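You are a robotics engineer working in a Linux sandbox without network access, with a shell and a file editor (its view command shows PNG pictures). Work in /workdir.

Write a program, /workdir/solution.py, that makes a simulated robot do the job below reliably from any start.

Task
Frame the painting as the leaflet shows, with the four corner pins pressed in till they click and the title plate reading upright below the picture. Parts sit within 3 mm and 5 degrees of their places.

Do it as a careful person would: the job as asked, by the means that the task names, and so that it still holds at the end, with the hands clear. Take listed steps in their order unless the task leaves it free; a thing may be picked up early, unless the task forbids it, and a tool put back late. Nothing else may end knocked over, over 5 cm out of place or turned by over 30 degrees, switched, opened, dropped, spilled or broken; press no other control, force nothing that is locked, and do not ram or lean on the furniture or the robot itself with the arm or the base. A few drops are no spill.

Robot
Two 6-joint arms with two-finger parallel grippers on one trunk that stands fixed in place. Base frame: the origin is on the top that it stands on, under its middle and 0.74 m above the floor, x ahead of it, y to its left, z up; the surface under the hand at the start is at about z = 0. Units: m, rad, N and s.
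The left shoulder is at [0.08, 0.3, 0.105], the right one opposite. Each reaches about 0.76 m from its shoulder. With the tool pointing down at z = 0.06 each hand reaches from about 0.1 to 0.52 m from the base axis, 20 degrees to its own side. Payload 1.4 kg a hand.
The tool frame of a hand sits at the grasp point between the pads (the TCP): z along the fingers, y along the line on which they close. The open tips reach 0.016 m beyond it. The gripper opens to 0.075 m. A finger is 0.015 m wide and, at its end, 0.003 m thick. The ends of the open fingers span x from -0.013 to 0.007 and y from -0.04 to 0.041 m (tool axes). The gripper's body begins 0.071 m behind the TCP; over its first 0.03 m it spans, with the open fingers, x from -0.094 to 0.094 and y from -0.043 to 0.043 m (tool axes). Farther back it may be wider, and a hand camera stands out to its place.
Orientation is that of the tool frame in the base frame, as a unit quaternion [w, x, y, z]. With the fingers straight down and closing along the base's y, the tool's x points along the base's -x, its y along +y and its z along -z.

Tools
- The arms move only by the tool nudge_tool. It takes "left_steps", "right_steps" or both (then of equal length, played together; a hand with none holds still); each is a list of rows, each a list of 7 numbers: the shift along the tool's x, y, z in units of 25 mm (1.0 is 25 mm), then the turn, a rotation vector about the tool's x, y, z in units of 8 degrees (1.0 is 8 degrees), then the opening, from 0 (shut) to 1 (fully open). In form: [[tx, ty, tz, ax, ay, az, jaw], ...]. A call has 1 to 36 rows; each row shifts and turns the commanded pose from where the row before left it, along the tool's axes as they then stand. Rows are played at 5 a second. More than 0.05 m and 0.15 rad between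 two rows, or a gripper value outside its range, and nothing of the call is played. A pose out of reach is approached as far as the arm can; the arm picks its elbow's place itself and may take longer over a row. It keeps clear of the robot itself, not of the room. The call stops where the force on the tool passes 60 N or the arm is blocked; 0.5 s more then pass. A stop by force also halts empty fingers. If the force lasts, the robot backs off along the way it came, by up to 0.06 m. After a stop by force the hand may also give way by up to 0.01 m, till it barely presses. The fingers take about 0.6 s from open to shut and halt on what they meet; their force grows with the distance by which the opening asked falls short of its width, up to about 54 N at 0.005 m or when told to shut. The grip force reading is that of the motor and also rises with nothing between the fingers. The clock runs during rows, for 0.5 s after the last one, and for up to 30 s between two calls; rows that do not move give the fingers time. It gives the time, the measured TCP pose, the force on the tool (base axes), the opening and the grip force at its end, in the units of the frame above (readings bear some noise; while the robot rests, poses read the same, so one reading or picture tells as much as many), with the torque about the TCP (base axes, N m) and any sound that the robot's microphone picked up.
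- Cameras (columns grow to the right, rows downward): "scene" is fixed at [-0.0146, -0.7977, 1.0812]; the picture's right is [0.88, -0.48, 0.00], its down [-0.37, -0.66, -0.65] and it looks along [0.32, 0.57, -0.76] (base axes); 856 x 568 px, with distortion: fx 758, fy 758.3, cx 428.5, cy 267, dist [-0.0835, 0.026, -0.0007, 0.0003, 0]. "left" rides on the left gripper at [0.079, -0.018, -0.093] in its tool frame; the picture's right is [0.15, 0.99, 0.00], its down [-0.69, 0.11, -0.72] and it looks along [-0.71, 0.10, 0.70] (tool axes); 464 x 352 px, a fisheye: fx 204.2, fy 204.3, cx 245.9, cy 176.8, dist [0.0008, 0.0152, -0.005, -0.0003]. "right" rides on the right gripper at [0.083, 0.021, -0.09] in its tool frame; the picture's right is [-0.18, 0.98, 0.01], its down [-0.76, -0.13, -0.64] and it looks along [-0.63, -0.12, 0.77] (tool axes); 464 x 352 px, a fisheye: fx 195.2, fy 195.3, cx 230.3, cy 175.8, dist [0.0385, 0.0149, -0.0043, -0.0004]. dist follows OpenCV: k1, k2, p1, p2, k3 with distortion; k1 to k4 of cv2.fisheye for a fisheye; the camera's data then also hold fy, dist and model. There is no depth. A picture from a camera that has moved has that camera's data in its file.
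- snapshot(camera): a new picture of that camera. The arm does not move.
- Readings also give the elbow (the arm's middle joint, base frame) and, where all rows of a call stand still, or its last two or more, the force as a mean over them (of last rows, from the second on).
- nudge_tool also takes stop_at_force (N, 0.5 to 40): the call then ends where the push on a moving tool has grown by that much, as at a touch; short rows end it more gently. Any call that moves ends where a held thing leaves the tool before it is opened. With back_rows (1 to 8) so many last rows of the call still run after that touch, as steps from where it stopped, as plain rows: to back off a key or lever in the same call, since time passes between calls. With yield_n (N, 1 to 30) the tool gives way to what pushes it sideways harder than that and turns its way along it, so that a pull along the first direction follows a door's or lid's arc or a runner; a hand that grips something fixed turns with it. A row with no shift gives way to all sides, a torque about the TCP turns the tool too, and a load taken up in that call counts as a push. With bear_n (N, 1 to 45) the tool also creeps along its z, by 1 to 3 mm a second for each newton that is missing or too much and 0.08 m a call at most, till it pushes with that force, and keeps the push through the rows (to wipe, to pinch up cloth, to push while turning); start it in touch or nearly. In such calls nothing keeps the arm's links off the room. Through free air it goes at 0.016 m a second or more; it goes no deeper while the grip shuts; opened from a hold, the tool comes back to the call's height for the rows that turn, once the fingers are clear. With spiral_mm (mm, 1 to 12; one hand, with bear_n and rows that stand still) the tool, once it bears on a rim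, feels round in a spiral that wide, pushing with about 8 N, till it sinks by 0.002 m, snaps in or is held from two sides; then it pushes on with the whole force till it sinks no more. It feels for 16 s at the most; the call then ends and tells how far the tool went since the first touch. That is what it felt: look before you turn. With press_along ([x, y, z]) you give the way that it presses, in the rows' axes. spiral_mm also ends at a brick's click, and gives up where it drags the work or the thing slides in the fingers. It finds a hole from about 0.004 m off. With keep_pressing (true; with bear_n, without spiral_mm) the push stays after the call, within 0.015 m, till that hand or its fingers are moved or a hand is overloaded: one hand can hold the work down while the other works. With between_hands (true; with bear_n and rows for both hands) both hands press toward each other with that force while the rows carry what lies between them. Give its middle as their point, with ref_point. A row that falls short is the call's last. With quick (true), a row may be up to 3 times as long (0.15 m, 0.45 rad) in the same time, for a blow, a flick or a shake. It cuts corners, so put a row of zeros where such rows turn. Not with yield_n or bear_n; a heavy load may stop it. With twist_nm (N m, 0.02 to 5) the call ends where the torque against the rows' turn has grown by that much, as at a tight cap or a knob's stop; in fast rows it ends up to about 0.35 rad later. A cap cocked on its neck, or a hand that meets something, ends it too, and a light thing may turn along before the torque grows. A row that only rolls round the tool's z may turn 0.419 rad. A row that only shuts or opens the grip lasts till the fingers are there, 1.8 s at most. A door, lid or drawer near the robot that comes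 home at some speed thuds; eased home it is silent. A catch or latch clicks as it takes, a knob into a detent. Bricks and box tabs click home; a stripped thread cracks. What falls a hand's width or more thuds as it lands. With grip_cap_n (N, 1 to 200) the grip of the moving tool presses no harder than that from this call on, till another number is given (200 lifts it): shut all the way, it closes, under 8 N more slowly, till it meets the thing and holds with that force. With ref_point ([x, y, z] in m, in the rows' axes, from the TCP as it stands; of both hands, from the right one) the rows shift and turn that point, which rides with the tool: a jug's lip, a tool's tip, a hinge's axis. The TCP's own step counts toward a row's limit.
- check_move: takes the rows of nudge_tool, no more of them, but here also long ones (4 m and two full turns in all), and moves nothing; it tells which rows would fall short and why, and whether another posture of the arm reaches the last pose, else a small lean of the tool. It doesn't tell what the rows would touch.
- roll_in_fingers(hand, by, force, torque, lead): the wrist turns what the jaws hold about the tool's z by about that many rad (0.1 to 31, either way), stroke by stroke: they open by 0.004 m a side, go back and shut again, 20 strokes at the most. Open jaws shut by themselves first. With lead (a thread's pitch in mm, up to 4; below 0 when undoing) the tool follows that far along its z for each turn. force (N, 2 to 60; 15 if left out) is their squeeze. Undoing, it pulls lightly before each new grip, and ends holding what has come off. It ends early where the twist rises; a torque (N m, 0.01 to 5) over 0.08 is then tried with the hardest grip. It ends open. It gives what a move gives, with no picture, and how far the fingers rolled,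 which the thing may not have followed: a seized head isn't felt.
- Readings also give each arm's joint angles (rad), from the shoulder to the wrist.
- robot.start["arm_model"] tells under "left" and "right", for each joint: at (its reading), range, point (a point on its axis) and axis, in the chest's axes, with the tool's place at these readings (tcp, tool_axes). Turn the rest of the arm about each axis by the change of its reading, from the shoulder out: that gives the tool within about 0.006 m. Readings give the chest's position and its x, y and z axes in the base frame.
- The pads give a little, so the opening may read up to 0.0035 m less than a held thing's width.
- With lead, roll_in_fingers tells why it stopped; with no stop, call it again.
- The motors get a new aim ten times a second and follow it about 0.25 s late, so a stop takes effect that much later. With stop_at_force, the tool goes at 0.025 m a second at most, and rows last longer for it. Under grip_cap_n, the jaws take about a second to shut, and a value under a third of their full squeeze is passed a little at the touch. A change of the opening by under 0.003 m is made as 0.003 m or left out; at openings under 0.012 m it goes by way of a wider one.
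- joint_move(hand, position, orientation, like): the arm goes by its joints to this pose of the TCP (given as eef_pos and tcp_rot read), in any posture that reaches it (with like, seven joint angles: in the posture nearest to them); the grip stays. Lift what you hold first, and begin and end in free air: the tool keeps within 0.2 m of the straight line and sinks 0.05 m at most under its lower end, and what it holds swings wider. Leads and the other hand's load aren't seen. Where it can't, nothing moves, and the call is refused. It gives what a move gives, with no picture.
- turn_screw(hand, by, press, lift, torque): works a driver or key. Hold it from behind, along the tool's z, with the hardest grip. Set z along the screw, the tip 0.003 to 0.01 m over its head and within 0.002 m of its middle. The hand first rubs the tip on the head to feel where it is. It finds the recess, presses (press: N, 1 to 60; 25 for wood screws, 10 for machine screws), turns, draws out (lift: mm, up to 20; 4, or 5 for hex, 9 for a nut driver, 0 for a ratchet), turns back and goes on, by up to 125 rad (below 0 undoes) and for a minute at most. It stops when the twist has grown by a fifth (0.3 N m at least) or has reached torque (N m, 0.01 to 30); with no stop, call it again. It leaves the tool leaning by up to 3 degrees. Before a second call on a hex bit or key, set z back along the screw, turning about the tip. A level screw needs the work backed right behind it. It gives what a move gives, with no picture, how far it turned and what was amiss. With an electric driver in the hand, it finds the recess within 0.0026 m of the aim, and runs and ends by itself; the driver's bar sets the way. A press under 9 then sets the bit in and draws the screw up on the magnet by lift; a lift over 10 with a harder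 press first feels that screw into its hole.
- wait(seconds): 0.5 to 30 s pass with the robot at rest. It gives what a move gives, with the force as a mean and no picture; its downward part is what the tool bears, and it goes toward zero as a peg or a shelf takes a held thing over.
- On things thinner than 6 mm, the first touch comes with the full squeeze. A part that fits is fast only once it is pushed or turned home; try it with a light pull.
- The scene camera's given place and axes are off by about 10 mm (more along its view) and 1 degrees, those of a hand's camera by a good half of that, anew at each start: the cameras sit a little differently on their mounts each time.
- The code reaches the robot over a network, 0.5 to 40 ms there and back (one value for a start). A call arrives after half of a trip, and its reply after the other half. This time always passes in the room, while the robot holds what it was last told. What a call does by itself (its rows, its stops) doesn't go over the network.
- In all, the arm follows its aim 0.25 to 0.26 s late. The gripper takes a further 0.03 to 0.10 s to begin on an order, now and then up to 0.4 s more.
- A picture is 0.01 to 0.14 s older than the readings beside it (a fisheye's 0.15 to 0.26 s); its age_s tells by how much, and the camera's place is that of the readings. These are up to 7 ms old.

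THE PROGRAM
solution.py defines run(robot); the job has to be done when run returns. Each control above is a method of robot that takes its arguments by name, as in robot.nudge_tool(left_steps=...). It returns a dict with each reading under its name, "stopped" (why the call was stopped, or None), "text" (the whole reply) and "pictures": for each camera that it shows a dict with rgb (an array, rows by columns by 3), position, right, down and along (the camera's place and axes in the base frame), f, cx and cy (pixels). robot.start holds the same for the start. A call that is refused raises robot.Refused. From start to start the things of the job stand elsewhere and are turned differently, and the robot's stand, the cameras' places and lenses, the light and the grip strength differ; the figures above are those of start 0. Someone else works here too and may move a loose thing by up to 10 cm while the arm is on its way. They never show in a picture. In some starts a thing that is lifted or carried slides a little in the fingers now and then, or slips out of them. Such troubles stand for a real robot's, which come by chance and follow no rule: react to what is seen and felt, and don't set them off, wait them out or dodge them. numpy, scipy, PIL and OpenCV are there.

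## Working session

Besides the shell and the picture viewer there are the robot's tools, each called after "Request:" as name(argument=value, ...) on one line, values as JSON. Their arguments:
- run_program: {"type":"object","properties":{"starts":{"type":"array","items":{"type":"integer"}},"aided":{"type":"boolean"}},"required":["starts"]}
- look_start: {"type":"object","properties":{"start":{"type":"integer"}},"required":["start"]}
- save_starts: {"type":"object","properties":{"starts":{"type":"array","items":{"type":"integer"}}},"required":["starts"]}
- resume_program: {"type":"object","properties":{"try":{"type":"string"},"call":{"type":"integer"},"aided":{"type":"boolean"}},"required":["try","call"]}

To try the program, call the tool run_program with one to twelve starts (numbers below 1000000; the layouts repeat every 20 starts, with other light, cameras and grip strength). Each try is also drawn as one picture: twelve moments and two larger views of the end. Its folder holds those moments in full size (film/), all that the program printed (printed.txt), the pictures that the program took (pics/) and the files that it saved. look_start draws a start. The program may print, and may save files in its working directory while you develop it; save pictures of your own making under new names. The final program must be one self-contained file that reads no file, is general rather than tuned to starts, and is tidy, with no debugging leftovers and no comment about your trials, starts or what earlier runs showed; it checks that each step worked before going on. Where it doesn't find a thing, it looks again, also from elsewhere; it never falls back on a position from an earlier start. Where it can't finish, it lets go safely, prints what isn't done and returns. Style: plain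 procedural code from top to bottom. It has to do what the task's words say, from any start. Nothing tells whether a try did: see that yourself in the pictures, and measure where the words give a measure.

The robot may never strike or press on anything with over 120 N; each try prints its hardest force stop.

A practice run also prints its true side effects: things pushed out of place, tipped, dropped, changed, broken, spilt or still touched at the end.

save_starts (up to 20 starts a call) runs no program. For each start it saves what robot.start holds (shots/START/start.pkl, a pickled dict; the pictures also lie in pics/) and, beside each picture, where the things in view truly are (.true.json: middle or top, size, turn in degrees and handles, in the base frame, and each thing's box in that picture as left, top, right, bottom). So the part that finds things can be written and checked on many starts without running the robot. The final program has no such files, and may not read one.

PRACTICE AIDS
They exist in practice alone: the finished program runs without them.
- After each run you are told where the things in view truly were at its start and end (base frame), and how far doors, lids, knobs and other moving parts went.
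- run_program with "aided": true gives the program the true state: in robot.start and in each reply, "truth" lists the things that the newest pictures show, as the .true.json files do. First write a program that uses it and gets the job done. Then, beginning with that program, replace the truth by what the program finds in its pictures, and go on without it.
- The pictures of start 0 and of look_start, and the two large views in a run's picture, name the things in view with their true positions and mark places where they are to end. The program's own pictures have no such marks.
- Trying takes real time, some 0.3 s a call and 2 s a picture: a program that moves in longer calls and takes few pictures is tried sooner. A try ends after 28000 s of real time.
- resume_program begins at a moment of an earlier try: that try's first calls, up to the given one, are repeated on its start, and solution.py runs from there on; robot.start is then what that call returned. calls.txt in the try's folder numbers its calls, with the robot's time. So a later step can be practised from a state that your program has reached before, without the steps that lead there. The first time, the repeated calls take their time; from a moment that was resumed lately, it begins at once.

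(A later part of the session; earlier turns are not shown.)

View /workdir/v/a.png

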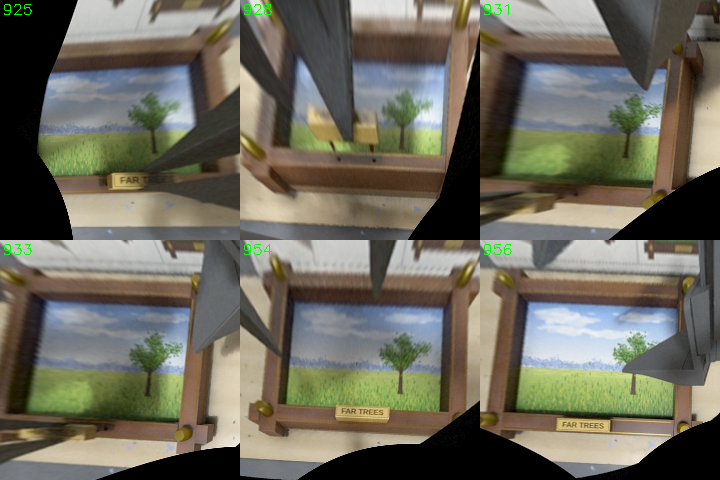

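```bash
cd /workdir && ls src ex; grep -n "^def " solution.py | awk -F'[ (]' '{printf "%s %s; ", $1, $2}' | sed 's/:def//g'; echo; sed -n 1500,1700p solution.py
```

```text
ex:
cal.py
close.py
common.py
fine.py
fing.py
full.py
looks.py
p10.py
p11.py
p12.py
p13.py
p14.py
p15.py
p7.py
p9.py
pin1.py
pin2.py
pin3.py
pin4.py
pin5.py
pr1.py
r1.py
r2.py
rail1.py
rail2.py
rail3.py
rail4.py
rail5.py
rail6.py
rails.py
ramp.py
roll.py
selfc.py
servo.py
settle.py
stair.py
tr.py

src:
00_head.py
10_geometry.py
20_room.py
30_motion.py
40_vision.py
50_painting.py
55_calibrate.py
58_parts.py
59_holes.py
60_survey.py
62_looks.py
70_grasps.py
72_handling.py
76_strays.py
80_rails.py
84_pins.py
90_run.py
48 rot; 52 rotvec; 56 frame; 64 turn; 68 flat; 72 inv; 76 put; 80 nudged; 85 raised; 89 heading; 93 wrapped; 97 norm; 101 unit; 105 within; 109 stated_pose; 115 project; 134 rays; 149 make_arm; 171 read_pose; 176 joints_of; 191 links_of; 200 tool_of; 206 hand_of; 211 joints_for; 215 slack; 222 block; 228 distance_to; 233 gap; 238 moved; 243 hand_balls; 254 hand_shape; 260 link_balls; 267 leaflet; 271 furniture; 281 fixtures; 287 floors; 292 clutter; 300 part_balls; 311 other; 315 elbow_room; 326 load_of; 340 hand_now; 344 take_readings; 353 rows_for; 367 play; 383 check_reach; 392 lose; 398 still_held; 406 aimed; 410 set_jaw; 414 pause; 418 line; 426 glide; 432 shift; 438 steer; 449 swing; 461 is_free; 476 posture; 481 find_way; 496 follow; 514 travel; 518 park; 526 make_view; 546 hand_solids; 555 blot; 564 hand_mask; 572 look; 576 from_above; 580 unblocked; 587 go_and_look; 616 pixels; 620 sample; 629 in_sight; 633 on_plane; 640 grid; 646 blur; 650 hues; 655 warmth; 659 brass; 665 solve; 685 edge; 692 rim; 698 edge_strength; 715 edges_in; 726 trace; 740 search; 758 fit; 786 canvas_outline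; 801 spot_painting; 821 painting_by_edges; 829 find_painting; 844 detail; 850 grey; 854 learn_canvas; 870 follow_spots; 890 anchor; 909 follow_painting; 930 study_postures; 953 stand_of; 960 fit_arms; 996 balance_colours; 1005 see_fingertips; 1016 calibrate; 1048 make_job; 1064 make_part; 1085 turned; 1091 rail_edges; 1111 hidden; 1118 hidden_by; 1122 rail_outline; 1134 silhouette; 1157 outline_of; 1176 length_axis; 1180 level_frame; 1186 best_fit; 1191 locate; 1214 darkness; 1222 find_hole; 1234 follow_board; 1245 holes_of; 1250 shift_by_holes; 1265 lettering; 1272 ink_on; 1280 with_title; 1289 title_shift; 1313 look_round; 1326 view_quality; 1332 behind; 1336 colour_map; 1346 rail_likeness; 1356 sightings; 1377 grounded; 1385 lying; 1393 may_slant; 1401 best_views; 1409 doubt_of_pin; 1420 doubt_of_rail; 1431 recognise; 1439 identify; 1459 same_place; 1468 is_taken; 1474 find_parts; 1491 survey; 1495 track_down; 1507 find_all; 1521 refind; 1547 advance; 1552 note_creep; 1560 on_the_board; 1564 free_run; 1574 may_stray; 1580 way_out; 1587 find_again; 1610 nearer_arm_first; 1614 close_look; 1626 inspect; 1655 views_of_painting; 1682 holds_for; 1708 finger_room; 1714 strain; 1736 alike; 1741 rolled; 1752 easiest; 1765 things_near; 1769 ways_to_set; 1777 best_move; 1786 misgivings; 1796 ways_to_take; 1808 resting_places; 1822 unrest; 1837 turning_holds; 1843 is_upset; 1847 tipping_move; 1865 detour; 1887 handiness; 1894 next_move; 1909 hover; 1918 lower; 1932 rise; 1938 widest_opening; 1948 take; 1986 check_grip; 2004 bring; 2016 let_go; 2022 lay_down; 2035 empty_hands; 2048 lay_aside; 2057 slide; 2066 poke_pose; 2081 poke; 2097 draw; 2110 rake; 2132 jostle; 2159 handiest; 2170 fetch; 2198 distance_out; 2203 creeping_pins; 2224 catch; 2251 put_by; 2266 catch_strays; 2284 seat_of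; 2289 misses; 2294 see_rail; 2314 in_the_way; 2319 tidy_up; 2350 turn_up; 2362 sort_long_rails; 2372 lay_long_rail; 2386 push_along; 2392 line_up; 2409 lap; 2436 lay_short_rail; 2451 settle; 2473 build_frame; 2496 sockets; 2502 crosswise; 2508 watch; 2520 tie_to_holes; 2534 sight; 2553 askew; 2559 sink; 2589 dip; 2602 insert; 2630 press; 2666 see_pin; 2675 set_pin; 2701 set_plate; 2726 persist; 2739 withdraw; 2746 frame_painting; 2763 run; 
        if part.pose is None:
            patch = put(level, grid((0.13, 0.13), 0.043).reshape(-1, 3) + (ahead, 0, 0))
            view = close_look(job, np.vstack([patch.mean(0), patch]), 0.22, height=0.08)
            find_parts(job, [view] if view else [], [part], True)
    part.last = None


def find_all(job, parts, rounds=4):
    """Look round, ever more widely, till all the parts are found. In the end, one of them will do."""
    for part in parts:
        if part.pose is None and part.last is not None:
            track_down(job, part)
    sides = job.arms[1:] if parts[0].kind == "pin" else job.arms[::-1]
    searches = [(sides, NEAR), (sides, FAR), (job.arms, NEAR), (job.arms, FAR)]
    for arms, patches in searches[:rounds]:
        if any(part.pose is None for part in parts):
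            find_parts(job, look_round(job, arms, patches), parts, True)
    if rounds == len(searches) and all(part.pose is None for part in parts):
        raise Trouble(f"the {parts[0].name} was not found")


def refind(job, part, view, any_way_up):
    """Refine a part's pose in a fresh view, or search the view for it where it has moved. Tells whether it was found."""
    slanting, grazing = may_slant(job, part, part.pose), 1 - from_above(view.pose[:3, 3], part.pose[:3, 3])
    if part.is_rail:
        leeway = (5, 5, 4, 10, 2, 2) if slanting else (5, 5, 1.5, 0.5, 1.5, 4)
    else:
        leeway = (2, 5, 0.8 + 2 * grazing, 0.1, 1, 5) if part.kind == "pin" else (2.5, 2.5, 0.8 + 2 * grazing, 1.5, 2, 3)
    pose, score = recognise(job, part, view, part.pose, leeway, 8)
    if part.kind == "pin" and score < 0.75:
        guesses = [frame(part.pose[:3, 2] * [along, along, 0]) @ part.pose for along in (-0.012, 0, 0.008, 0.016, 0.024, 0.032)]
        pose, score = best_fit(recognise(job, part, view, guess, (4, *leeway[1:]), 8) for guess in guesses)
    if any_way_up and (slanting or not part.is_rail or pose[2, 2] < 0.9 or score < 0.6):
        pose, score = best_fit([(pose, 0.9 * score), identify(job, [view], part, level_frame(part, part.pose))])
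    allowance = max(0.12 * (part.seat is not None), 0.1 * (part.kind == "pin"), 0.3 * grazing * (not part.is_rail))
    if score < ENOUGH[part.kind] - allowance or is_taken(job, part, pose):
        lose(part)
        find_parts(job, [view], [part])
        return part.pose is not None
    if part.is_rail and not slanting:
        resting = lying(job, part, level_frame(part, pose), round(math.atan2(pose[2, 1], pose[2, 2]) / (np.pi / 2)) * np.pi / 2)
        if norm(holes_of(job, part, resting) - holes_of(job, part, pose)).max() < 0.006:
            pose, _ = locate(job, part, [view], resting, level_frame(part, resting), (3, 2, 0.05, 0.05, 0.03, 1), 3)
    part.pose, part.last = pose, None
    return True


def advance(part, time):
    """Put a creeping part where it will be at a time."""
    part.pose, part.time = frame(part.creep * min(time - part.time, 60)) @ part.pose, time


def note_creep(job, part, before, then):
    """Note how fast a pin has crept head first since it was seen at an earlier pose and time."""
    ahead = level_frame(part, part.pose)[:3, 0]
    way = (part.pose - before)[:3, 3] @ ahead
    part.creep, part.time = ahead * way / (job.time - then) * (way > 0.0013), job.time
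    part.restless |= part.creep.any()


def on_the_board(job, point):
    return within(put(inv(job.board), point), BOARD * job.scale)


def free_run(job, pose, things):
    """How far a lying pin can creep head first till one of the things, or from the table the board's edge, stops it; 1 m at most."""
    barriers = things if on_the_board(job, pose[:3, 3]) else things + floors(job)[:1]
    steps, runs = np.r_[np.arange(0, 0.25, 0.004), 1.0], []
    for angle in (-10, 10):
        track = pose[:3, 3] + np.outer(steps + HEAD[-1][1], rot(UP * angle * DEG) @ unit(pose[:3, 2] * [1, 1, 0] + 1e-9))
        runs.append(steps[np.any([within(put(into, track), half[:2]) for into, half in barriers], axis=0) | (steps == 1)][0])
    return max(runs)


def may_stray(job, part):
    """Whether this is a pin that nothing would stop from creeping out of reach, and that has moved or is about to leave the board."""
    return (part.kind == "pin" and abs(part.pose[2, 2]) < 0.8 and free_run(job, part.pose, fixtures(job)) == 1
            and (part.restless or not on_the_board(job, put(part.pose, 0.06 * UP))))


def way_out(job, part):
    """How far a pin can creep till it is out of easy reach of both arms; 1 m at most."""
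    track = put(level_frame(part, part.pose), np.outer(np.arange(0, 1, 0.02), (1, 0, 0)))
    near = (cdist(track, [arm.base for arm in job.arms]).min(1) < 0.62) & (track[:, 0] > 0.1)
    return 0.02 * np.cumprod(near).sum()


def find_again(job, part, view, thoroughly=False):
    """Bring a part and what it lies next to up to date by the newest view. A pin that has moved is watched to see whether it creeps."""
    if distance_to(fixtures(job)[0], part.pose[:3, 3]) < 0.06 and in_sight(view, put(job.painting, job.spots * job.scale)).sum() > 100:
        follow_painting(job, view)
    if distance_to(fixtures(job)[-1], part.pose[:3, 3]) < 0.08:
        follow_board(job, view)
    advance(part, job.time)
    expected, unsure = part.pose, part.last is not None
    if not refind(job, part, view, thoroughly):
        return False
    change = norm((part.pose - expected)[:2, 3])
    if part.kind == "pin" and (part.creep.any() or change > 0.006 or unsure):
        before, then = part.pose, job.time
        pause(job, view.arm, 4)
        view = look(job, view.arm.name)
        advance(part, job.time)
        if not refind(job, part, view, False):
            return False
        note_creep(job, part, before, then)
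        part.restless |= change > 0.012
    return True


def nearer_arm_first(job, point):
    return sorted(job.arms, key=lambda arm: norm(arm.base - point))


def close_look(job, points, distance, liking=from_above, height=0.05):
    """A view of the points by the nearer arm that is free and can take one, from farther off if need be, or None."""
    for farthest, arm in product((1.5, 2.5), nearer_arm_first(job, points[0])):
        if arm.held is None:
            if other(job, arm).held is None:
                park(job, other(job, arm))
            view = go_and_look(job, arm, points, distance, liking, height, farthest)
            if view is not None:
                return view
    return None


def inspect(job, part):
    """Take a close look at a lying part, and at the plate's face. Returns the view if the part was found in it.

    A creeping pin is put where a hand can meet it, or looked at again if it is about to come to rest against something.
    """
    for tries_left in (2, 1, 0):
        advance(part, job.time)
        points = put(part.pose, np.vstack([part.middle, part.points[::5]]) * job.scale)
        facing = unit(1.2 * UP + part.pose[:3, 2] * (part.kind == "plate"))
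        beside = [thing for thing in clutter(job, part) if distance_to(thing, points[0]) < 0.04 and not part.is_rail]
        view = close_look(job, points, 0.17 if part.is_rail else 0.15,
                          lambda eye, target: unit(eye - target) @ facing - hidden_by(beside, eye, points).mean())
        if view is None:
            lose(part)
        if view is None or not find_again(job, part, view, True):
            return None
        if part.creep.any():
            seconds = free_run(job, part.pose, clutter(job, part)) / norm(part.creep)
            if seconds > 50 or not tries_left:
                advance(part, job.time + min(seconds, 28))
                break
            advance(part, job.time + seconds)
            pause(job, view.arm, seconds + 3)
            part.time = job.time + 5
        elif part.kind != "plate" or part.pose[2, 2] < -0.8 or ink_on(job, part.pose, view, PLATE[:2]) is not None:
            break
    return view


def views_of_painting(job, marks, distance):
    """Views tied to the canvas that show each of the marks on the frame from two well separated sides."""
    views, rings = [], np.vstack([rim(mark, 0.012, count=12)[:, :3] for mark in marks])
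    points = np.vstack([marks.mean(0), rings, put(job.painting, grid(CANVAS * job.scale * 0.7, 0.07).reshape(-1, 3))])

    def liking(eye, target):
        apart = [norm(unit(eye - mark) - unit(view.pose[:3, 3] - mark)) for view in views for mark in marks]
        return 0.5 * min(apart + [0.8]) + min(unit(eye - marks)[:, 2].min(), 0.65)

    for _ in range(4):
        view = close_look(job, points, distance, liking)
        if view is not None and (anchor if views else follow_painting)(job, view):
            views.append(view)
        if np.min(sum(in_sight(view, rings).reshape(len(marks), -1).all(1) for view in views)) >= 2:
            break
    if not views:
        raise Trouble("the painting is out of sight")
    return views


# ---------------------------------------------------------------- choosing how to hold a part

HOVER = 0.035
# The plate can be left on its pegs, on pegs and edge, on its edge, about to drop onto its edge, or on its face.
PLATE_ROLLS = np.array([0, 54, -54, 90, -90, 108, -108, 180]) * DEG


def holds_for(job, part):
    """All ways to hold a part: the arm, the hand's pose in the part's frame, the width between the pads and a cost."""
    if part.kind in job.holds:
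        return job.holds[part.kind]
    if part.is_rail:
        places = np.r_[np.arange(-0.075, 0.08, 0.025), -part.span - 0.02, part.span + 0.02]
        pinches = [(frame((x, 0, 0)) @ turn(x=roll), width, 8 * abs(x) + 3 * (abs(x) > 0.1) + roll) for x in places
                   for roll, width in ((0, 2 * RAIL_HALF), (np.pi / 2, RAIL_HEIGHT))]
    elif part.kind == "pin":
        end_to_end = frame(part.boxes.mean((0, 1)) * 2 - part.middle) @ turn(x=np.pi / 2)
        pinches = [(frame(), 2 * HEAD[0][0], 0.0), (frame(UP * 0.6 * SHAFT[-1][1] - part.middle), 2 * SHAFT[0][0], 3.0)]
        pinches += [(end_to_end @ frame((x, 0, 0)), HEAD[-1][1] - SHAFT[-1][1], 3.0 + 300 * abs(x)) for x in (0, -0.003, 0.003)]
    else:
        body = frame(UP * PLATE[2] / 2 - part.middle)
        pinches = [(body, 2 * PLATE[1], 0.0), (body @ turn(z=np.pi / 2), 2 * PLATE[0], 1.0), (body @ turn(x=np.pi / 2), PLATE[2], 1.0)]
    holds, body = job.holds.setdefault(part.kind, []), [block(frame(), *box * job.scale) for box in part.boxes[:1]]
    for arm, (pinch, width, cost), lean, flip, depth in product(job.arms, pinches, range(0, 360, 9), (0, np.pi), (0.004, 0.002, 0.0)):
        hand = frame(part.middle) @ pinch
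        hand = frame(hand[:3, 3] * job.scale, hand[:3, :3]) @ turn(y=lean * DEG) @ turn(z=flip) @ DOWN @ frame(UP * depth)
```

```bash
cd /workdir && sed -n 1700,2010p solution.py
```

```text
        hand = frame(hand[:3, 3] * job.scale, hand[:3, :3]) @ turn(y=lean * DEG) @ turn(z=flip) @ DOWN @ frame(UP * depth)
        room = gap(moved(hand, hand_shape(arm, 0)[-15:]), [block(frame(), part.points.min(0), part.points.max(0))])
        if room > 0.02 and gap(moved(hand, hand_balls(width * job.scale)), body) > -0.001:
            cost += (500 if part.kind == "pin" else 100) * (0.004 - depth) + 0.02 / room
            holds.append(SimpleNamespace(arm=arm, hand=hand, width=width * job.scale, cost=cost))
    return holds


def finger_room(arm, hand, opening, things):
    """The hand's room from obstacles, allowing for more doubt farther from the fingertips."""
    shape = hand_shape(arm, min(opening, FULL_OPENING))
    return gap(moved(hand, np.c_[shape[:, :3], shape[:, 3] - 0.04 * shape[:, 2]]), things)


def strain(job, hold, pose, things, worst=np.inf, sideways=False):
    """How awkward it is to use a hold on a part at this pose; infinite where it cannot be done or exceeds the worst."""
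    arm, hand = hold.arm, pose @ hold.hand
    cost = hold.cost + 3 * (1 + hand[2, 2])
    if (hand[2, 2] > -0.5 or abs(hand[2, 1]) > 0.6) and not sideways or cost > worst:
        return np.inf
    joints, above = joints_for(arm, hand), joints_for(arm, raised(hand, HOVER))
    ease = min(slack(arm, joints), slack(arm, above))
    cost += 0.1 / max(ease, 0.01) + 5 * max(0, 0.9 - joints[2])
    if ease < 0.07 or cost > worst:
        return np.inf
    room = min(finger_room(arm, hand, hold.width + 0.008, things), finger_room(arm, hand, hold.width, things))
    if room < 0.001:
        return np.inf
    berth = min(elbow_room(job, arm, each, hold.width + 0.008, alone=True) for each in (joints, above))
    if berth < 0.004:
        return np.inf
    shape = hand_shape(arm, min(hold.width + 0.025, FULL_OPENING))
    room_behind = gap(moved(hand, shape[shape[:, 2] < -0.045]), things)
    return cost + 0.003 / room + 300 * max(0.0, 0.016 - room_behind) + 50 * max(0.0, 0.025 - berth) + 3 * abs(hand[2, 1])


def alike(part, pose):
    """The poses in which a part looks the same as in this one."""
    return [pose @ turn(z=angle) for angle in np.arange(0, 2 * np.pi, 2 * np.pi / dict(pin=24, plate=1).get(part.kind, 2))]


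def rolled(part, pose):
    """The poses that a lying part may have once the fingers have shut on it: they square a rail, and a pin is round."""
    if part.kind == "pin" and abs(pose[2, 2]) > 0.8:
        return alike(part, pose)
    if part.kind == "pin":
        return [pose @ turn(z=math.atan2(pose[2, 1], pose[2, 0]) + angle * DEG) for angle in (0, -15, 15, -30, 30)]
    if part.is_rail:
        return [pose @ frame(part.middle) @ turn(x=-wrapped(math.atan2(pose[2, 1], pose[2, 2]), np.pi / 2)) @ frame(-part.middle)]
    return [pose]


def easiest(job, holds, poses, things, worst=np.inf):
    """For each hold that can be used at one of the poses: its least strain, the hold and that pose."""
    options = []
    for hold in holds:
        best = worst, None
        for pose in poses:
            cost = strain(job, hold, pose, things, best[0])
            if cost < best[0]:
                best = cost, pose
        options += [(best[0], hold, best[1])] * (best[1] is not None)
    return sorted(options, key=lambda option: option[0])


def things_near(job, part, pose):
    return [thing for thing in clutter(job, part) + floors(job) if distance_to(thing, pose[:3, 3]) < 0.25]


def ways_to_set(job, part, holds, goals, things, worst=np.inf):
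    """The holds that suit one of the goals; a rail that is set down at a slant must also be in reach once it is level."""
    options = easiest(job, holds, goals, things, worst)
    if part.is_rail:
        options = [(max(cost, strain(job, hold, rolled(part, goal)[0], [])), hold, goal) for cost, hold, goal in options]
    return [option for option in options if option[0] < worst]


def best_move(job, part, takes, goals):
    """The cheapest of the ways to take a part that also lets it be set down at one of the goals, or None."""
    move, things = None, things_near(job, part, goals[0])
    for cost, hold, start in takes:
        for more, _, goal in ways_to_set(job, part, [hold], goals, things, move.cost - cost if move else np.inf):
            move = SimpleNamespace(cost=cost + more, hold=hold, start=start, goal=goal)
    return move


def misgivings(job, part, pose, hold, things):
    """What speaks against a hold that is in reach: it is like one that failed, or things hide the part from the last look."""
    hand = pose @ hold.hand
    eye, points = (raised(hand, HOVER) @ hold.arm.mount)[:3, 3], put(pose, part.points[::6] * job.scale)
    unseen = 0.0 if part.is_rail else hidden_by(things, eye, points + 0.001 * UP).mean()
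    same_pinch = sum((failed[:3, 1] @ hand[:3, 1]) ** 4 for failed in part.missed)
    same_hold = sum(norm(rotvec(inv(failed) @ hand)) < 0.4 for failed in part.missed)
    return 25 * unseen ** 2 + 0.7 * same_pinch + same_hold ** 2


def ways_to_take(job, part, pose, holds):
    """The holds by which a lying part can be taken, tipping it a little if need be, the best first."""
    poses, things = rolled(part, pose), things_near(job, part, pose)
    ways = easiest(job, holds, poses, things)
    if part.kind != "pin" and not (ways and ways[0][0] < 7):
        tipped = [raised(poses[0] @ frame(part.middle) @ turn(x=angle * DEG) @ frame(-part.middle), 0.00015 * abs(angle))
                  for angle in (-12, 12, -24, 24)]
        ways += easiest(job, [hold for hold in holds if abs(hold.hand[0, 1]) < 0.5], tipped, things)
    ways = [(cost + misgivings(job, part, start, hold, things), hold, start) for cost, hold, start in ways]
    return sorted(ways, key=lambda way: way[0])


def resting_places(job, part):
    """Poses, drawn at random, in which the part could lie well clear of everything; a pin with its head toward what would stop it."""
    site = block(job.painting, *np.outer((-1, 1), np.r_[MOUNT + 0.01, 0.05]))
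    balls, things = part_balls(job, part), clutter(job, part) + furniture(job) + [site]
    for x, y, yaw in job.dice.uniform([-0.4, -0.3, -np.pi], [0.55, 0.14, np.pi], (20000, 3)):
        level = flat(x, y, 0, yaw)
        ends = put(level, grid((np.abs(balls[:, :3]).max(), 0), 0.005)[0])
        even = within(ends, BOARD * job.scale - 0.02).mean() > 0.8 or not within(ends, BOARD * job.scale + 0.015).any()
        if even and (part.kind != "pin" or free_run(job, job.board @ level @ turn(y=np.pi / 2), fixtures(job)) < 0.15):
            pose = lying(job, part, job.board @ level, job.dice.choice(PLATE_ROLLS) * (part.kind == "plate"))
            if gap(moved(pose, balls), things) > 0.025 and put(job.board, ends)[:, 0].min() > 0.14:
                yield pose


def unrest(job, part, pose, for_long):
    """What speaks against leaving a part so.

    A plate on its pegs may topple. A pin is best stopped soon, by the board's edge, and may roll along what it meets at a slant.
    """
    cramped = 3 * any(norm((pose[:3, 3] - arm.base)[:2]) < 0.19 for arm in job.arms)
    if part.kind != "pin":
        return cramped + 4 * (part.kind == "plate" and pose[2, 2] > 0.9)
    slant = abs(np.prod(pose[:3, 2] @ job.board[:3, :2])) * (16 if for_long else 1)
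    track = put(pose, np.outer(np.linspace(0, free_run(job, pose, fixtures(job)), 8), UP))
    others = [pin for pin in job.parts if pin.kind == "pin" and pin is not part and pin.pose is not None]
    cramped += 4 * any(norm(track - pin.pose[:3, 3]).min() < 0.045 for pin in others)
    return cramped + slant + 15 * norm(track[-1] - track[0]) + (8 if part.restless else 3) * on_the_board(job, pose[:3, 3])


def turning_holds(job, plate):
    """The holds by which the plate can be laid down turned, each with a rough cost of what is then left to do."""
    return [(8 + 6 * abs(roll) + hold.cost, hold, None) for roll, hold in product(PLATE_ROLLS[:-1], holds_for(job, plate))
            if (turn(x=roll) @ hold.hand)[2, 2] < -0.79 and abs((turn(x=roll) @ hold.hand)[2, 1]) < 0.1]


def is_upset(part):
    return part.is_rail and part.pose[2, 2] < 0.7


def tipping_move(job, part, takes):
    """A move that stands an upset rail on its edge, past its balance, so that it drops onto its next face; or None."""
    rolls = (-115, 115) if part.pose[2, 2] < -0.7 else (math.copysign(40, part.pose[2, 1]),)
    best = SimpleNamespace(cost=np.inf)
    for count, pose in enumerate(resting_places(job, part)):
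        things, extra = things_near(job, part, pose), unrest(job, part, pose, False)
        for roll in rolls:
            goal, level = (grounded(job, part, pose @ turn(x=angle * DEG)) for angle in (roll, 90 * round(1.5 * roll / 90)))
            for cost, hold, start in takes[:40]:
                cost += extra + strain(job, hold, raised(goal, 0.005), things, best.cost - cost - extra, True)
                cost += strain(job, hold, level, []) if cost < best.cost else 0
                if cost < best.cost:
                    best = SimpleNamespace(cost=cost, hold=hold, start=start, goal=goal)
        if count > (100 if best.cost < np.inf else 400):
            break
    return best if best.cost < np.inf else None


def detour(job, part, takes, at_goal=None):
    """A move that lays the part down where it can be taken better, or None. at_goal lists the holds that suit its seat."""
    if is_upset(part):
        return tipping_move(job, part, takes)
    best, for_long = None, at_goal is None
    at_goal = at_goal or [(3 + 3 * hold.hand[2, 2], hold, None) for hold in holds_for(job, part)
                          if hold.cost < 0.6 and hold.hand[2, 2] < -0.55]
    if part.kind == "plate":
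        at_goal = at_goal + turning_holds(job, part)
    for count, pose in enumerate(resting_places(job, part)):
        onward, things = 25 + 10 * abs(pose[2, 2] - 1), things_near(job, part, pose)
        for cost, hold, _ in at_goal:
            onward = min([onward] + [cost + more for more, _, _ in easiest(job, [hold], rolled(part, pose), things, onward - cost)])
        onward += unrest(job, part, pose, for_long)
        move = best_move(job, part, takes, rolled(part, pose)) if best is None or onward < best.cost else None
        if move and (best is None or 0.6 * move.cost + onward < best.cost):
            best, best.cost = move, 0.6 * move.cost + onward
        if count > (100 if best and best.cost < (10 if part.kind == "plate" else 22) else 400) or not takes:
            break
    return best


def handiness(job, part, goals):
    """A rough cost of getting the part to one of the goals, which are given in the painting's frame."""
    takes = ways_to_take(job, part, part.pose, holds_for(job, part))
    move = best_move(job, part, takes, [job.painting @ goal for goal in goals])
    return min(move.cost if move else 99, 7 + takes[0][0] if takes else 99)


def next_move(job, part, goals, detours):
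    """The move that best brings the part on toward one of the goals, or None, and whether it ends there."""
    holds = holds_for(job, part)
    takes = ways_to_take(job, part, part.pose, holds)
    direct = best_move(job, part, takes, goals)
    if not takes or direct and direct.cost < 6 + 3 * detours:
        return direct, True
    other_way = detour(job, part, takes, ways_to_set(job, part, holds, goals, things_near(job, part, goals[0])))
    if direct and (other_way is None or direct.cost < other_way.cost + 2 + 3 * detours):
        return direct, True
    return other_way, False


# ---------------------------------------------------------------- taking and carrying

def hover(job, arm, hand, jaw=None):
    """Go to just above a pose of the hand, with the other arm out of the way, and take a picture."""
    park(job, other(job, arm))
    travel(job, arm, joints_for(arm, raised(hand, HOVER)), jaw)
    if elbow_room(job, arm, joints_for(arm, hand), 0.02, alone=True) < 0.05:
        check_reach(job, arm, hand)
    return look(job, arm.name)


def lower(job, arm, hand, tolerance=0.0012):
    """Come down from above to a pose, correcting on the way, and ease off a touch. Returns by how much that held the hand up."""
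    free = arm.force[2]
    for height in (0.02, 0.008):
        if arm.force[2] < free + 8:
            glide(job, arm, raised(hand, height), 0.006)
    steer(job, arm, np.zeros(3), hand[:3, 3], tolerance, 5)
    held_up = max(0.0, (hand_now(arm) - hand)[2, 3]) * (arm.force[2] > free + 6)
    for _ in range(5):
        if arm.force[2] > max(free, 0) + 6:
            shift(job, arm, UP * 0.00015 * arm.force[2])
    return held_up


def rise(job, arm, back=(0, 0, 0), height=HOVER):
    """Draw back from a touch, then go straight up."""
    start = frame(back) @ hand_now(arm)
    play(job, arm, [joints_for(arm, start)] * 2 + line(arm, start, raised(start, height + 0.005), 0.006))


def widest_opening(job, part, hold, hand, most):
    """How far the fingers can open round a part without touching anything else."""
    things = clutter(job, part) + furniture(job)
    for opening in hold.width + np.arange(most, 0.008, -0.003):
        room = min(finger_room(hold.arm, raised(hand, up), opening, things) for up in (0, 0.01, 0.02))
        if room > 0.003 and finger_room(hold.arm, hand, opening, floors(job)) > 0:
            return opening
    return hold.width + 0.008


def take(job, part, move):
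    """Pick a part up, after a last look at it from just above. Tells whether it is in the hand."""
    hold, arm = move.hold, move.hold.arm
    planned, due = move.start @ hold.hand, part.time
    pinch = inv(part.pose) @ planned
    if not find_again(job, part, hover(job, arm, planned, FULL_OPENING)):
        part.missed.append(planned)
        return False
    advance(part, max(due, job.time + 12))
    hand, creeping = part.pose @ pinch, part.creep.any()
    off = inv(planned) @ hand
    if norm(off[:3, 3]) > (0.04 if creeping else 0.009) or norm(rotvec(off)) > 0.2:
        return False
    if creeping and strain(job, hold, hand @ inv(hold.hand), clutter(job, part)) == np.inf:
        return False
    slippery = part.kind == "pin" and not creeping and (hold.cost > 1 or abs(planned[2, 1]) > 0.15 or len(part.missed) > 0)
    set_jaw(job, arm, widest_opening(job, part, hold, hand, 0.014 if slippery else 0.026))
    if creeping:
        pause(job, arm, part.time - job.time - 10)
    deeper = 0.0015 * (len(part.missed) % 3) + 0.0025 * slippery
    held_up = max(0.0, lower(job, arm, raised(hand, -deeper)) - deeper)
    blocked = held_up > 0.007
    if creeping:
        pause(job, arm, part.time - job.time - 0.5)
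    if not blocked:
        set_jaw(job, arm, 0.0)
    off = inv(hand_now(arm)) @ raised(hand, 0.6 * held_up)
    if blocked or not -0.004 < arm.opening - hold.width < 0.0015:
        part.missed.append(hand)
        set_jaw(job, arm, arm.opening if blocked else max(arm.opening, hold.width) + 0.008)
        rise(job, arm)
        return False
    arm.held, part.hold, part.seat, part.missed, part.creep = part, hold, None, [], np.zeros(3)
    part.grip = frame(off[:3, 3] * [1, 0, 1], rot(rotvec(off) * [0, 1, 0])) @ inv(hold.hand)
    rise(job, arm)
    return True


def check_grip(job, arm, view):
    """Make sure that the part is still held, and see whether it has slid in the fingers."""
    still_held(arm)
    part, hand = arm.held, view.pose @ inv(arm.mount)
    if part.is_rail:
        pivot, leeway = hand @ frame(axes=part.grip[:3, :3]), (6, 1, 2, 0.2, 2, 0.7)
    else:
        pivot, leeway = hand, (3, 0.7, 1.5, 0.5, 3, 1)
    pose, score = locate(job, part, [view], hand @ part.grip, pivot, leeway, 10)
    if score < 0.55 and not part.is_rail:
        farther = locate(job, part, [view], hand @ part.grip, pivot, (8, 0.7, 4, 0.5, 15, 1), 25)
        pose, score = farther if farther[1] > score + 0.15 else (pose, score)
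    slip = inv(hand) @ pose @ inv(part.grip)
    if score > 0.35:
        trust = 1.0 if norm(slip[:3, 3]) > 0.004 or norm(rotvec(slip)) > 2.5 * DEG else 0.55
        part.grip = frame(trust * slip[:3, 3], rot(trust * rotvec(slip))) @ part.grip


def bring(job, arm, goal):
    """Carry the held part to just above a pose given in the painting's frame."""
    for _ in range(3):
        planned = job.painting @ goal @ inv(arm.held.grip)
        view = hover(job, arm, planned)
        follow_painting(job, view)
        check_grip(job, arm, view)
```

```bash
cd /workdir && sed -n 2130,2420p solution.py; echo ......; sed -n 2660,2772p solution.py
```

```text
def jostle(job, part):
    """Push a part that the fingers cannot get round toward more open ground and into easier reach."""
    balls, things = moved(part.pose, part_balls(job, part)), clutter(job, part) + furniture(job)
    part.missed = []
    if rake(job, part):
        return

    def reach(way):
        return min(norm((balls[:, :3].mean(0) + 0.025 * way - arm.base)[:2]) for arm in job.arms)

    def cost(stroke):
        return job.dice.uniform(0, 0.005) + max(reach(stroke[1]), 0.42) - min(gap(moved(frame(0.025 * stroke[1]), balls), things), 0.025)

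    def toward_the_brink(way):
        return way @ job.board[:3, 0] < 0 and put(inv(job.board), balls[:, :3].mean(0) + 0.06 * way)[0] < -BOARD[0]

    ways = [rot(UP * angle * DEG)[:, 0] for angle in range(0, 360, 30)]
    ways = [way for way in ways if reach(way) < max(0.5, reach(0 * way)) and not toward_the_brink(way)]
    strokes = product(balls[::1 + len(balls) // 6], ways)
    for ball, way in sorted(strokes, key=cost):
        spot = np.r_[ball[:2], put(part.pose, part.middle)[2] - 0.003] - way * ball[3]
        track = np.c_[np.linspace(spot - 0.012 * way, spot + 0.022 * way, 9), np.full(9, 0.004)]
        if gap(track, things) > 0.002 and poke(job, put(inv(job.painting), spot), way @ job.painting[:3, :3], 0.025):
            return
    raise Trouble(f"the {part.name} lies where no hand can get at it")


def handiest(job, parts, goals_for):
    """The part that is easiest to bring to one of its goals. Where those found nearby are awkward, the others are looked for afar."""
    for rounds in (1, 4):
        find_all(job, parts, rounds)
        known = [part for part in parts if part.pose is not None]
        costs = [handiness(job, part, goals_for(part)) + part.tries - 15 * part.creep.any() for part in known]
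        if min(costs, default=99) < 20:
            break
    return known[np.argmin(costs)]


def fetch(job, parts, goals_for):
    """Get one of the parts into a hand, held so that it can be put at one of its goals. Returns the arm and that goal.

    goals_for(part) lists the goals in the painting's frame. Where need be, the part is laid down and taken anew.
    """
    part, detours = None, 0
    for attempt in range(10):
        if part is None or part.pose is None or attempt % 3 == 0 and not part.creep.any():
            part = handiest(job, parts, goals_for)
        part.tries += 1
        if not inspect(job, part):
            continue
        move, last = next_move(job, part, [job.painting @ goal for goal in goals_for(part)], detours)
        if move is None or len(part.missed) > 3:
            jostle(job, part)
        elif take(job, part, move):
            if last:
                return move.hold.arm, inv(job.painting) @ move.goal
            lay_down(job, move.hold.arm, move.goal)
            detours += 1
    raise Trouble(f"the {parts[0].name} could not be picked up")


# ---------------------------------------------------------------- pins that creep away

BRINK = (0.62, -0.37, 0)  # the table beyond the pins' end of the board, where the right arm's reach ends


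def distance_out(arm, part, seconds):
    """How far from an arm's foot a creeping part will be after some time."""
    return norm((part.pose[:3, 3] + seconds * part.creep - arm.base)[:2])


def creeping_pins(job, arm):
    """Look twice at the far table. Returns the view, and the pins that are about to creep out of reach, the most urgent first."""
    pins = [part for part in job.parts if part.kind == "pin"]
    patch = grid((0.14, 0.2), 0.04).reshape(-1, 3) + BRINK
    view = go_and_look(job, arm, np.vstack([BRINK, patch]), 0.25, height=0.09, haste=0.15)
    then = job.time
    if view is None:
        return None, []
    find_parts(job, [view], pins)
    pause(job, arm, 1)
    view, strays = look(job, arm.name), []
    for part in pins:
        if part.pose is not None:
            before = part.pose
            guesses = [before @ frame(UP * along) for along in (0, 0.005, 0.01, 0.015)]
            part.pose, _ = best_fit(recognise(job, part, view, guess, (2, 1, 0.2, 0.1, 0.3, 2), 8) for guess in guesses)
            note_creep(job, part, before, then)
            strays += [part] * bool(norm(part.creep) > 0.0008 and may_stray(job, part) and distance_out(arm, part, 250) > 0.6)
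    return view, sorted(strays, key=lambda part: -distance_out(arm, part, 40))


def catch(job, arm, part):
    """Meet a creeping pin with the open fingers, in few moves. Tells whether it is in the hand."""
    advance(part, job.time + 9)
    holds = [hold for hold in holds_for(job, part) if hold.arm is arm and 0.01 < hold.width < 0.02]
    ways = ways_to_take(job, part, part.pose, holds)
    if not ways:
        return False
    _, hold, start = min(ways, key=lambda way: way[0] + np.abs(joints_for(arm, way[2] @ way[1].hand) - arm.joints).max())
    pinch = inv(part.pose) @ frame(-0.003 * part.pose[:3, 2]) @ start @ hold.hand
    travel(job, arm, joints_for(arm, raised(part.pose @ pinch, HOVER)), FULL_OPENING)
    advance(part, job.time)
    pose, score = recognise(job, part, look(job, arm.name), part.pose, (8, 8, 4, 0.1, 1, 5), 20)
    part.pose = pose if score > 0.45 else part.pose
    advance(part, job.time + 4.5)
    arm.jaw = widest_opening(job, part, hold, part.pose @ pinch, 0.026)
    glide(job, arm, raised(part.pose @ pinch, 0.003), 0.008)
    for _ in range(4):
        if arm.force[2] < 5:
            advance(part, job.time + 2)
            shift(job, arm, (part.pose @ pinch - hand_now(arm))[:3, 3] * [0.8, 0.8, 0] - 0.005 * UP)
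    set_jaw(job, arm, 0.0)
    if arm.opening > 0.003:
        arm.held, part.hold, part.grip, part.creep = part, hold, inv(hold.hand) @ frame(0.003 * UP), np.zeros(3)
    rise(job, arm)
    return arm.held is part


def put_by(job, arm, view):
    """Lay the caught pin on ground that the view shows to be bare, or else look round for a free place."""
    part, best = arm.held, None
    for _, pose in zip(range(400), resting_places(job, part)):
        ground = put(level_frame(part, pose), grid((0.04, 0.04), 0.004)) - 0.008 * UP
        if in_sight(view, ground).all() and np.ptp(warmth(sample(blur(view.log, 1.5), pixels(view, ground)))) < 0.15:
            move = best_move(job, part, [(unrest(job, part, pose, True), part.hold, None)], rolled(part, pose))
            best = move if move and (best is None or move.cost < best.cost) else best
    if best:
        lay_down(job, arm, best.goal)
    else:
        find_parts(job, look_round(job, [arm], NEAR), job.parts)
        empty_hands(job)


def catch_strays(job):
    """Before anything else, try to bring back the pins that would have crept out of reach by the time that all is measured."""
    arm = job.arms[1]
    with suppress(Exception):
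        calibrate(job, [arm], 2)
        view, strays = creeping_pins(job, arm)
        for part in strays:
            if catch(job, arm, part):
                put_by(job, arm, view)
    for part in job.parts:
        part.pose, part.last, part.creep, part.restless = None, None, np.zeros(3), False


# ---------------------------------------------------------------- the rails

SHY, ROLL = 0.012, 22 * DEG


def seat_of(job, kind, side):
    """A rail's place in the painting's frame, on the side where x or y has the given sign."""
    return flat(0, side * CORNER[1] * job.scale, 0, 0) if kind == "long" else flat(side * CORNER[0] * job.scale, 0, 0, np.pi / 2)


def misses(job, part):
    """How far a laid rail's two holes are from their places, in the painting's frame."""
    return holes_of(job, part, inv(job.painting) @ part.pose) - holes_of(job, part, part.seat)


def see_rail(job, part):
    """Measure by its holes how a rail lies at its seat. Returns how far they are from their places."""
    guesses = holes_of(job, part, job.painting @ part.seat)
    views = views_of_painting(job, guesses, 0.16)
    if part.kind == "long":
        part.pose, score = locate(job, part, views, job.painting @ part.seat, job.painting @ part.seat, (4, 3, 0.05, 0.05, 0.03, 1), 8)
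        found = score > 0.45
    else:
        (a, first), (b, second) = (find_hole(views, frame(guess, job.painting[:3, :3]) @ frame((0, -0.006, 0.005)),
                                             HOLE_RADIUS * job.scale, (0.01, 0.018, 0.008)) for guess in guesses)
        along = unit(b - a)
        across = unit(np.cross(UP, along))
        found = min(first, second) >= 2 and abs(norm(b - a) - 2 * part.span * job.scale) < 0.003
        if found:
            part.pose = frame((a + b) / 2, np.c_[along, across, np.cross(along, across)]) @ frame(-UP * RAIL_HEIGHT * job.scale)
    if not found:
        raise Trouble(f"the {part.name} does not lie as it should")
    return misses(job, part)


def in_the_way(job, part):
    reach = (CORNER + OVERHANG) * job.scale + 0.012
    return gap(moved(part.pose, part_balls(job, part)), [block(job.painting, (-reach[0], -reach[1] - 0.025, -0.03), (*reach, 0.05))]) < 0


def tidy_up(job):
    """See where the loose pins now are. Lay aside those that may stray and, the uppermost first, what lies where the frame is to be."""
    pins = [part for part in job.parts if part.kind == "pin" and part.seat is None]
    for part in sorted(pins, key=lambda part: not part.restless):
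        if part.pose is not None:
            inspect(job, part)
    find_all(job, pins, 2)
    framed, awkward = all(part.done for part in job.parts if part.is_rail), set()

    def straying(part):
        return may_stray(job, part) and id(part) not in awkward

    def must_move(part):
        return straying(part) or in_the_way(job, part) and not framed

    def urgency(part):
        return 0.2 * part.restless + (2 - way_out(job, part) if straying(part) else put(part.pose, part.middle)[2])

    for _ in range(20):
        loose = [part for part in job.parts if part.pose is not None and part.seat is None and must_move(part)]
        if not loose:
            return
        part = max(loose, key=urgency)
        if inspect(job, part) and must_move(part):
            if straying(part):
                if not (lay_aside(job, part, np.inf if part.restless else 9) or rake(job, part)):
                    awkward.add(id(part))
            elif not lay_aside(job, part):
                jostle(job, part)


def turn_up(job, part):
    """Roll a rail over, face by face, till it lies the right way up. Returns a close view of it."""
    for _ in range(8):
        find_all(job, [part])
        view = inspect(job, part)
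        if view is not None and not is_upset(part):
            return view
        if view is not None and not lay_aside(job, part):
            jostle(job, part)
    raise Trouble(f"the {part.name} does not lie the right way up")


def sort_long_rails(job):
    """Returns the plain long rail and the one that is drilled for the plate."""
    rails = [part for part in job.parts if part.kind == "long"]
    for part in rails:
        view = turn_up(job, part)
        places = grid((0.006, 0.003), 0.001).reshape(-1, 3) + UP * RAIL_HEIGHT * job.scale
        part.drilled = sum(darkness(view, part.pose, places + (x * job.scale, 0, 0), PEG_HOLE) for x in (-PEG_PLACE, PEG_PLACE)).max()
    return sorted(rails, key=lambda part: part.drilled)


def lay_long_rail(job, part, side):
    """Set a long rail down beside the raised canvas and draw it against it with the outer finger."""
    seat = seat_of(job, "long", side)
    arm, goal = fetch(job, [part], lambda part: alike(part, frame((0, side * 0.005, 0.0015)) @ seat))
    bring(job, arm, goal)
    hand, inward = job.painting @ goal @ inv(part.grip), -side * job.painting[:3, 1]
    lower(job, arm, hand)
    let_go(job, arm, 0.005)
    part.pose, part.seat = job.painting @ seat, seat
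    slide(job, arm, UP, hand[:3, 3] + 0.001 * UP)
    slide(job, arm, inward, hand[:3, 3] + 0.009 * inward)
    rise(job, arm, -0.003 * inward)


def push_along(job, part, way, distance):
    """Push a laid rail lengthwise by its end. The direction is in the painting's frame."""
    ends = put(inv(job.painting) @ part.pose, np.outer((-1, 1), (part.span + OVERHANG, 0, 0)) * job.scale)
    poke(job, np.r_[ends[np.argmin(ends @ way), :2], 0.011], way, distance)


def line_up(job, part, side, lapped):
    """Check that a laid long rail lies along the canvas, and draw or push it there where it is a little off and not yet lapped."""
    for attempt in range(7):
        x, y, _ = see_rail(job, part).T
        if abs(x[0]) > 0.016 or np.abs(y).max() > 0.008:
            break
        if abs(x[0]) > (0.006 if lapped else 0.0017 + 0.0005 * attempt):
            push_along(job, part, (-np.sign(x[0]), 0, 0), abs(x[0]) + 0.0008)
        elif (side * y).min() < -0.002:
            draw(job, part, (0, side, 0), 0.002 - (side * y).min())
        elif (side * y).max() > (0.0025 if lapped else 0.0015):
            draw(job, part, (0, -side, 0), 0.002 + (side * y).mean())
        else:
            return
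    raise Trouble(f"the {part.name} does not lie along the canvas")


def lap(job, arm, goal, side):
    """Work the held short rail into the long rails' notches: its inner edge feels its way in first and sweeps them into line."""
    part, out, height_error = arm.held, side * job.painting[:3, 0], 0.0
    notches = [side * misses(job, rail)[:, 0].mean() for rail in job.parts if rail.kind == "long"]
    level = frame(axes=(turn(y=side * ROLL) @ goal)[:3, :3])

    def hand(outward, depth, roll):
        height = (RAIL_HEIGHT + RAIL_HALF * math.sin(roll)) * job.scale - depth + height_error
        place = side * (CORNER[0] * job.scale + outward), -SHY, height
        return job.painting @ frame(place) @ turn(y=-side * roll) @ level @ inv(part.grip)

    touching = hand(max(notches) + 0.005, 0.0085, ROLL)
......
    else:
        part.missed.append(hand)
    set_jaw(job, arm, 1.8 * width)
    rise(job, arm)


def see_pin(job, part):
    """Look from two sides how a pin sits in its hole. Returns its pose in its seat's frame, or None where it is not there."""
    views = views_of_painting(job, sockets(job, part, raised(job.painting @ part.seat, 0.008))[0], 0.15)
    seat = job.painting @ part.seat
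    part.pose, score = best_fit(locate(job, part, views, raised(seat, height), raised(seat, -0.004), (1.2, 1.2, 3, 5, 5, 1), 12)
                                for height in (0, 0.006, 0.012, 0.018))
    return inv(seat) @ part.pose if score > 0.45 else None


def set_pin(job, sign):
    """Put a pin into a corner's hole and press it in till it clicks."""
    seat = frame(np.r_[sign * CORNER, RAIL_HEIGHT] * job.scale)
    pins = [part for part in job.parts if part.kind == "pin" and not part.done]
    if all(part.seat is None for part in pins):
        if len(pins) > 1:
            tidy_up(job)
        arm, goal = fetch(job, pins, lambda part: alike(part, raised(seat, 0.009)))
        job.clicks = 0
        insert(job, arm, raised(goal, -0.009))
    part = next(part for part in pins if part.seat is not None)
    part.pose, straight = job.painting @ raised(seat, 0.011), False
    for force in (35, 40, 47, 47, 47):
        if not job.clicks:
            press(job, part, 0.0 if straight else 2 * HEAD[0][0] * job.scale, force)
        off = frame() if job.clicks else see_pin(job, part)
        if off is None:
            lose(part)
            raise Trouble(f"a {part.name} is not in its hole")
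        if job.clicks or straight and force > 40 and off[2, 3] < 0.0012:
            part.pose, part.done = job.painting @ seat, True
            return
        straight = off[2, 3] < (0.002 if straight else 0.011) and norm(off[:2, 3]) < 0.0025
    raise Trouble(f"a {part.name} does not click in")


def set_plate(job):
    """Put the title plate upright into the bottom rail's holes and see that it sits flat."""
    seat = flat(0, -CORNER[1] * job.scale, RAIL_HEIGHT * job.scale, 0)
    part = next(part for part in job.parts if part.kind == "plate")
    if part.seat is None:
        arm, _ = fetch(job, [part], lambda part: [raised(seat, 0.001)])
        insert(job, arm, seat)
    for force in (12, 20, 35, 0):
        views = views_of_painting(job, sockets(job, part, raised(job.painting @ seat, 0.008))[0], 0.15)
        off = title_shift(job, job.painting @ seat, views)
        if off is not None and norm(off[:2]) < 0.003:
            part.pose, part.done = job.painting @ seat @ frame(off), off[2] < 0.002
            if part.done:
                return
            if force:
                press(job, part, 0.0, force)
    part.seat = None
    raise Trouble(f"the {part.name} does not sit upright in its holes")


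# ---------------------------------------------------------------- the job

PATIENCE = 3600  # s for one step


def persist(job, step, *arguments):
    """Do a step, and where it goes wrong lay down what is held and begin it again."""
    deadline = job.time + PATIENCE
    for tries_left in range(14, -1, -1):
        try:
            empty_hands(job)
            return step(job, *arguments)
        except Exception as trouble:
            if not tries_left or job.time > deadline:
                raise
            print(f"Beginning the step again: {trouble}.")


def withdraw(job):
    """Take both hands, open, clear of the work."""
    for arm in job.arms:
        park(job, arm)
        set_jaw(job, arm, FULL_OPENING)


def frame_painting(job):
    """The leaflet's steps: long rails, short rails, pins and plate."""
    find_painting(job)
    catch_strays(job)
    persist(job, calibrate, job.arms)
    persist(job, survey)
    covered = any(within(put(inv(job.painting) @ part.pose, part.points), MOUNT).any() for part in job.parts if part.pose is not None)
    persist(job, tidy_up)
    if covered:
        persist(job, calibrate, job.arms)
    top, bottom = persist(job, sort_long_rails)
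    persist(job, build_frame, top, bottom)
    for sign in sorted(SIGNS):
        persist(job, set_pin, sign)
    persist(job, set_plate)


def run(robot):
    job = make_job(robot)
    try:
        frame_painting(job)
    except Exception as trouble:
        print(f"Stopped: {trouble}. Not in place: {', '.join(part.name for part in job.parts if not part.done)}.")
    try:
        persist(job, withdraw)
    except Exception as trouble:
        print(f"The hands are not clear: {trouble}.")
```

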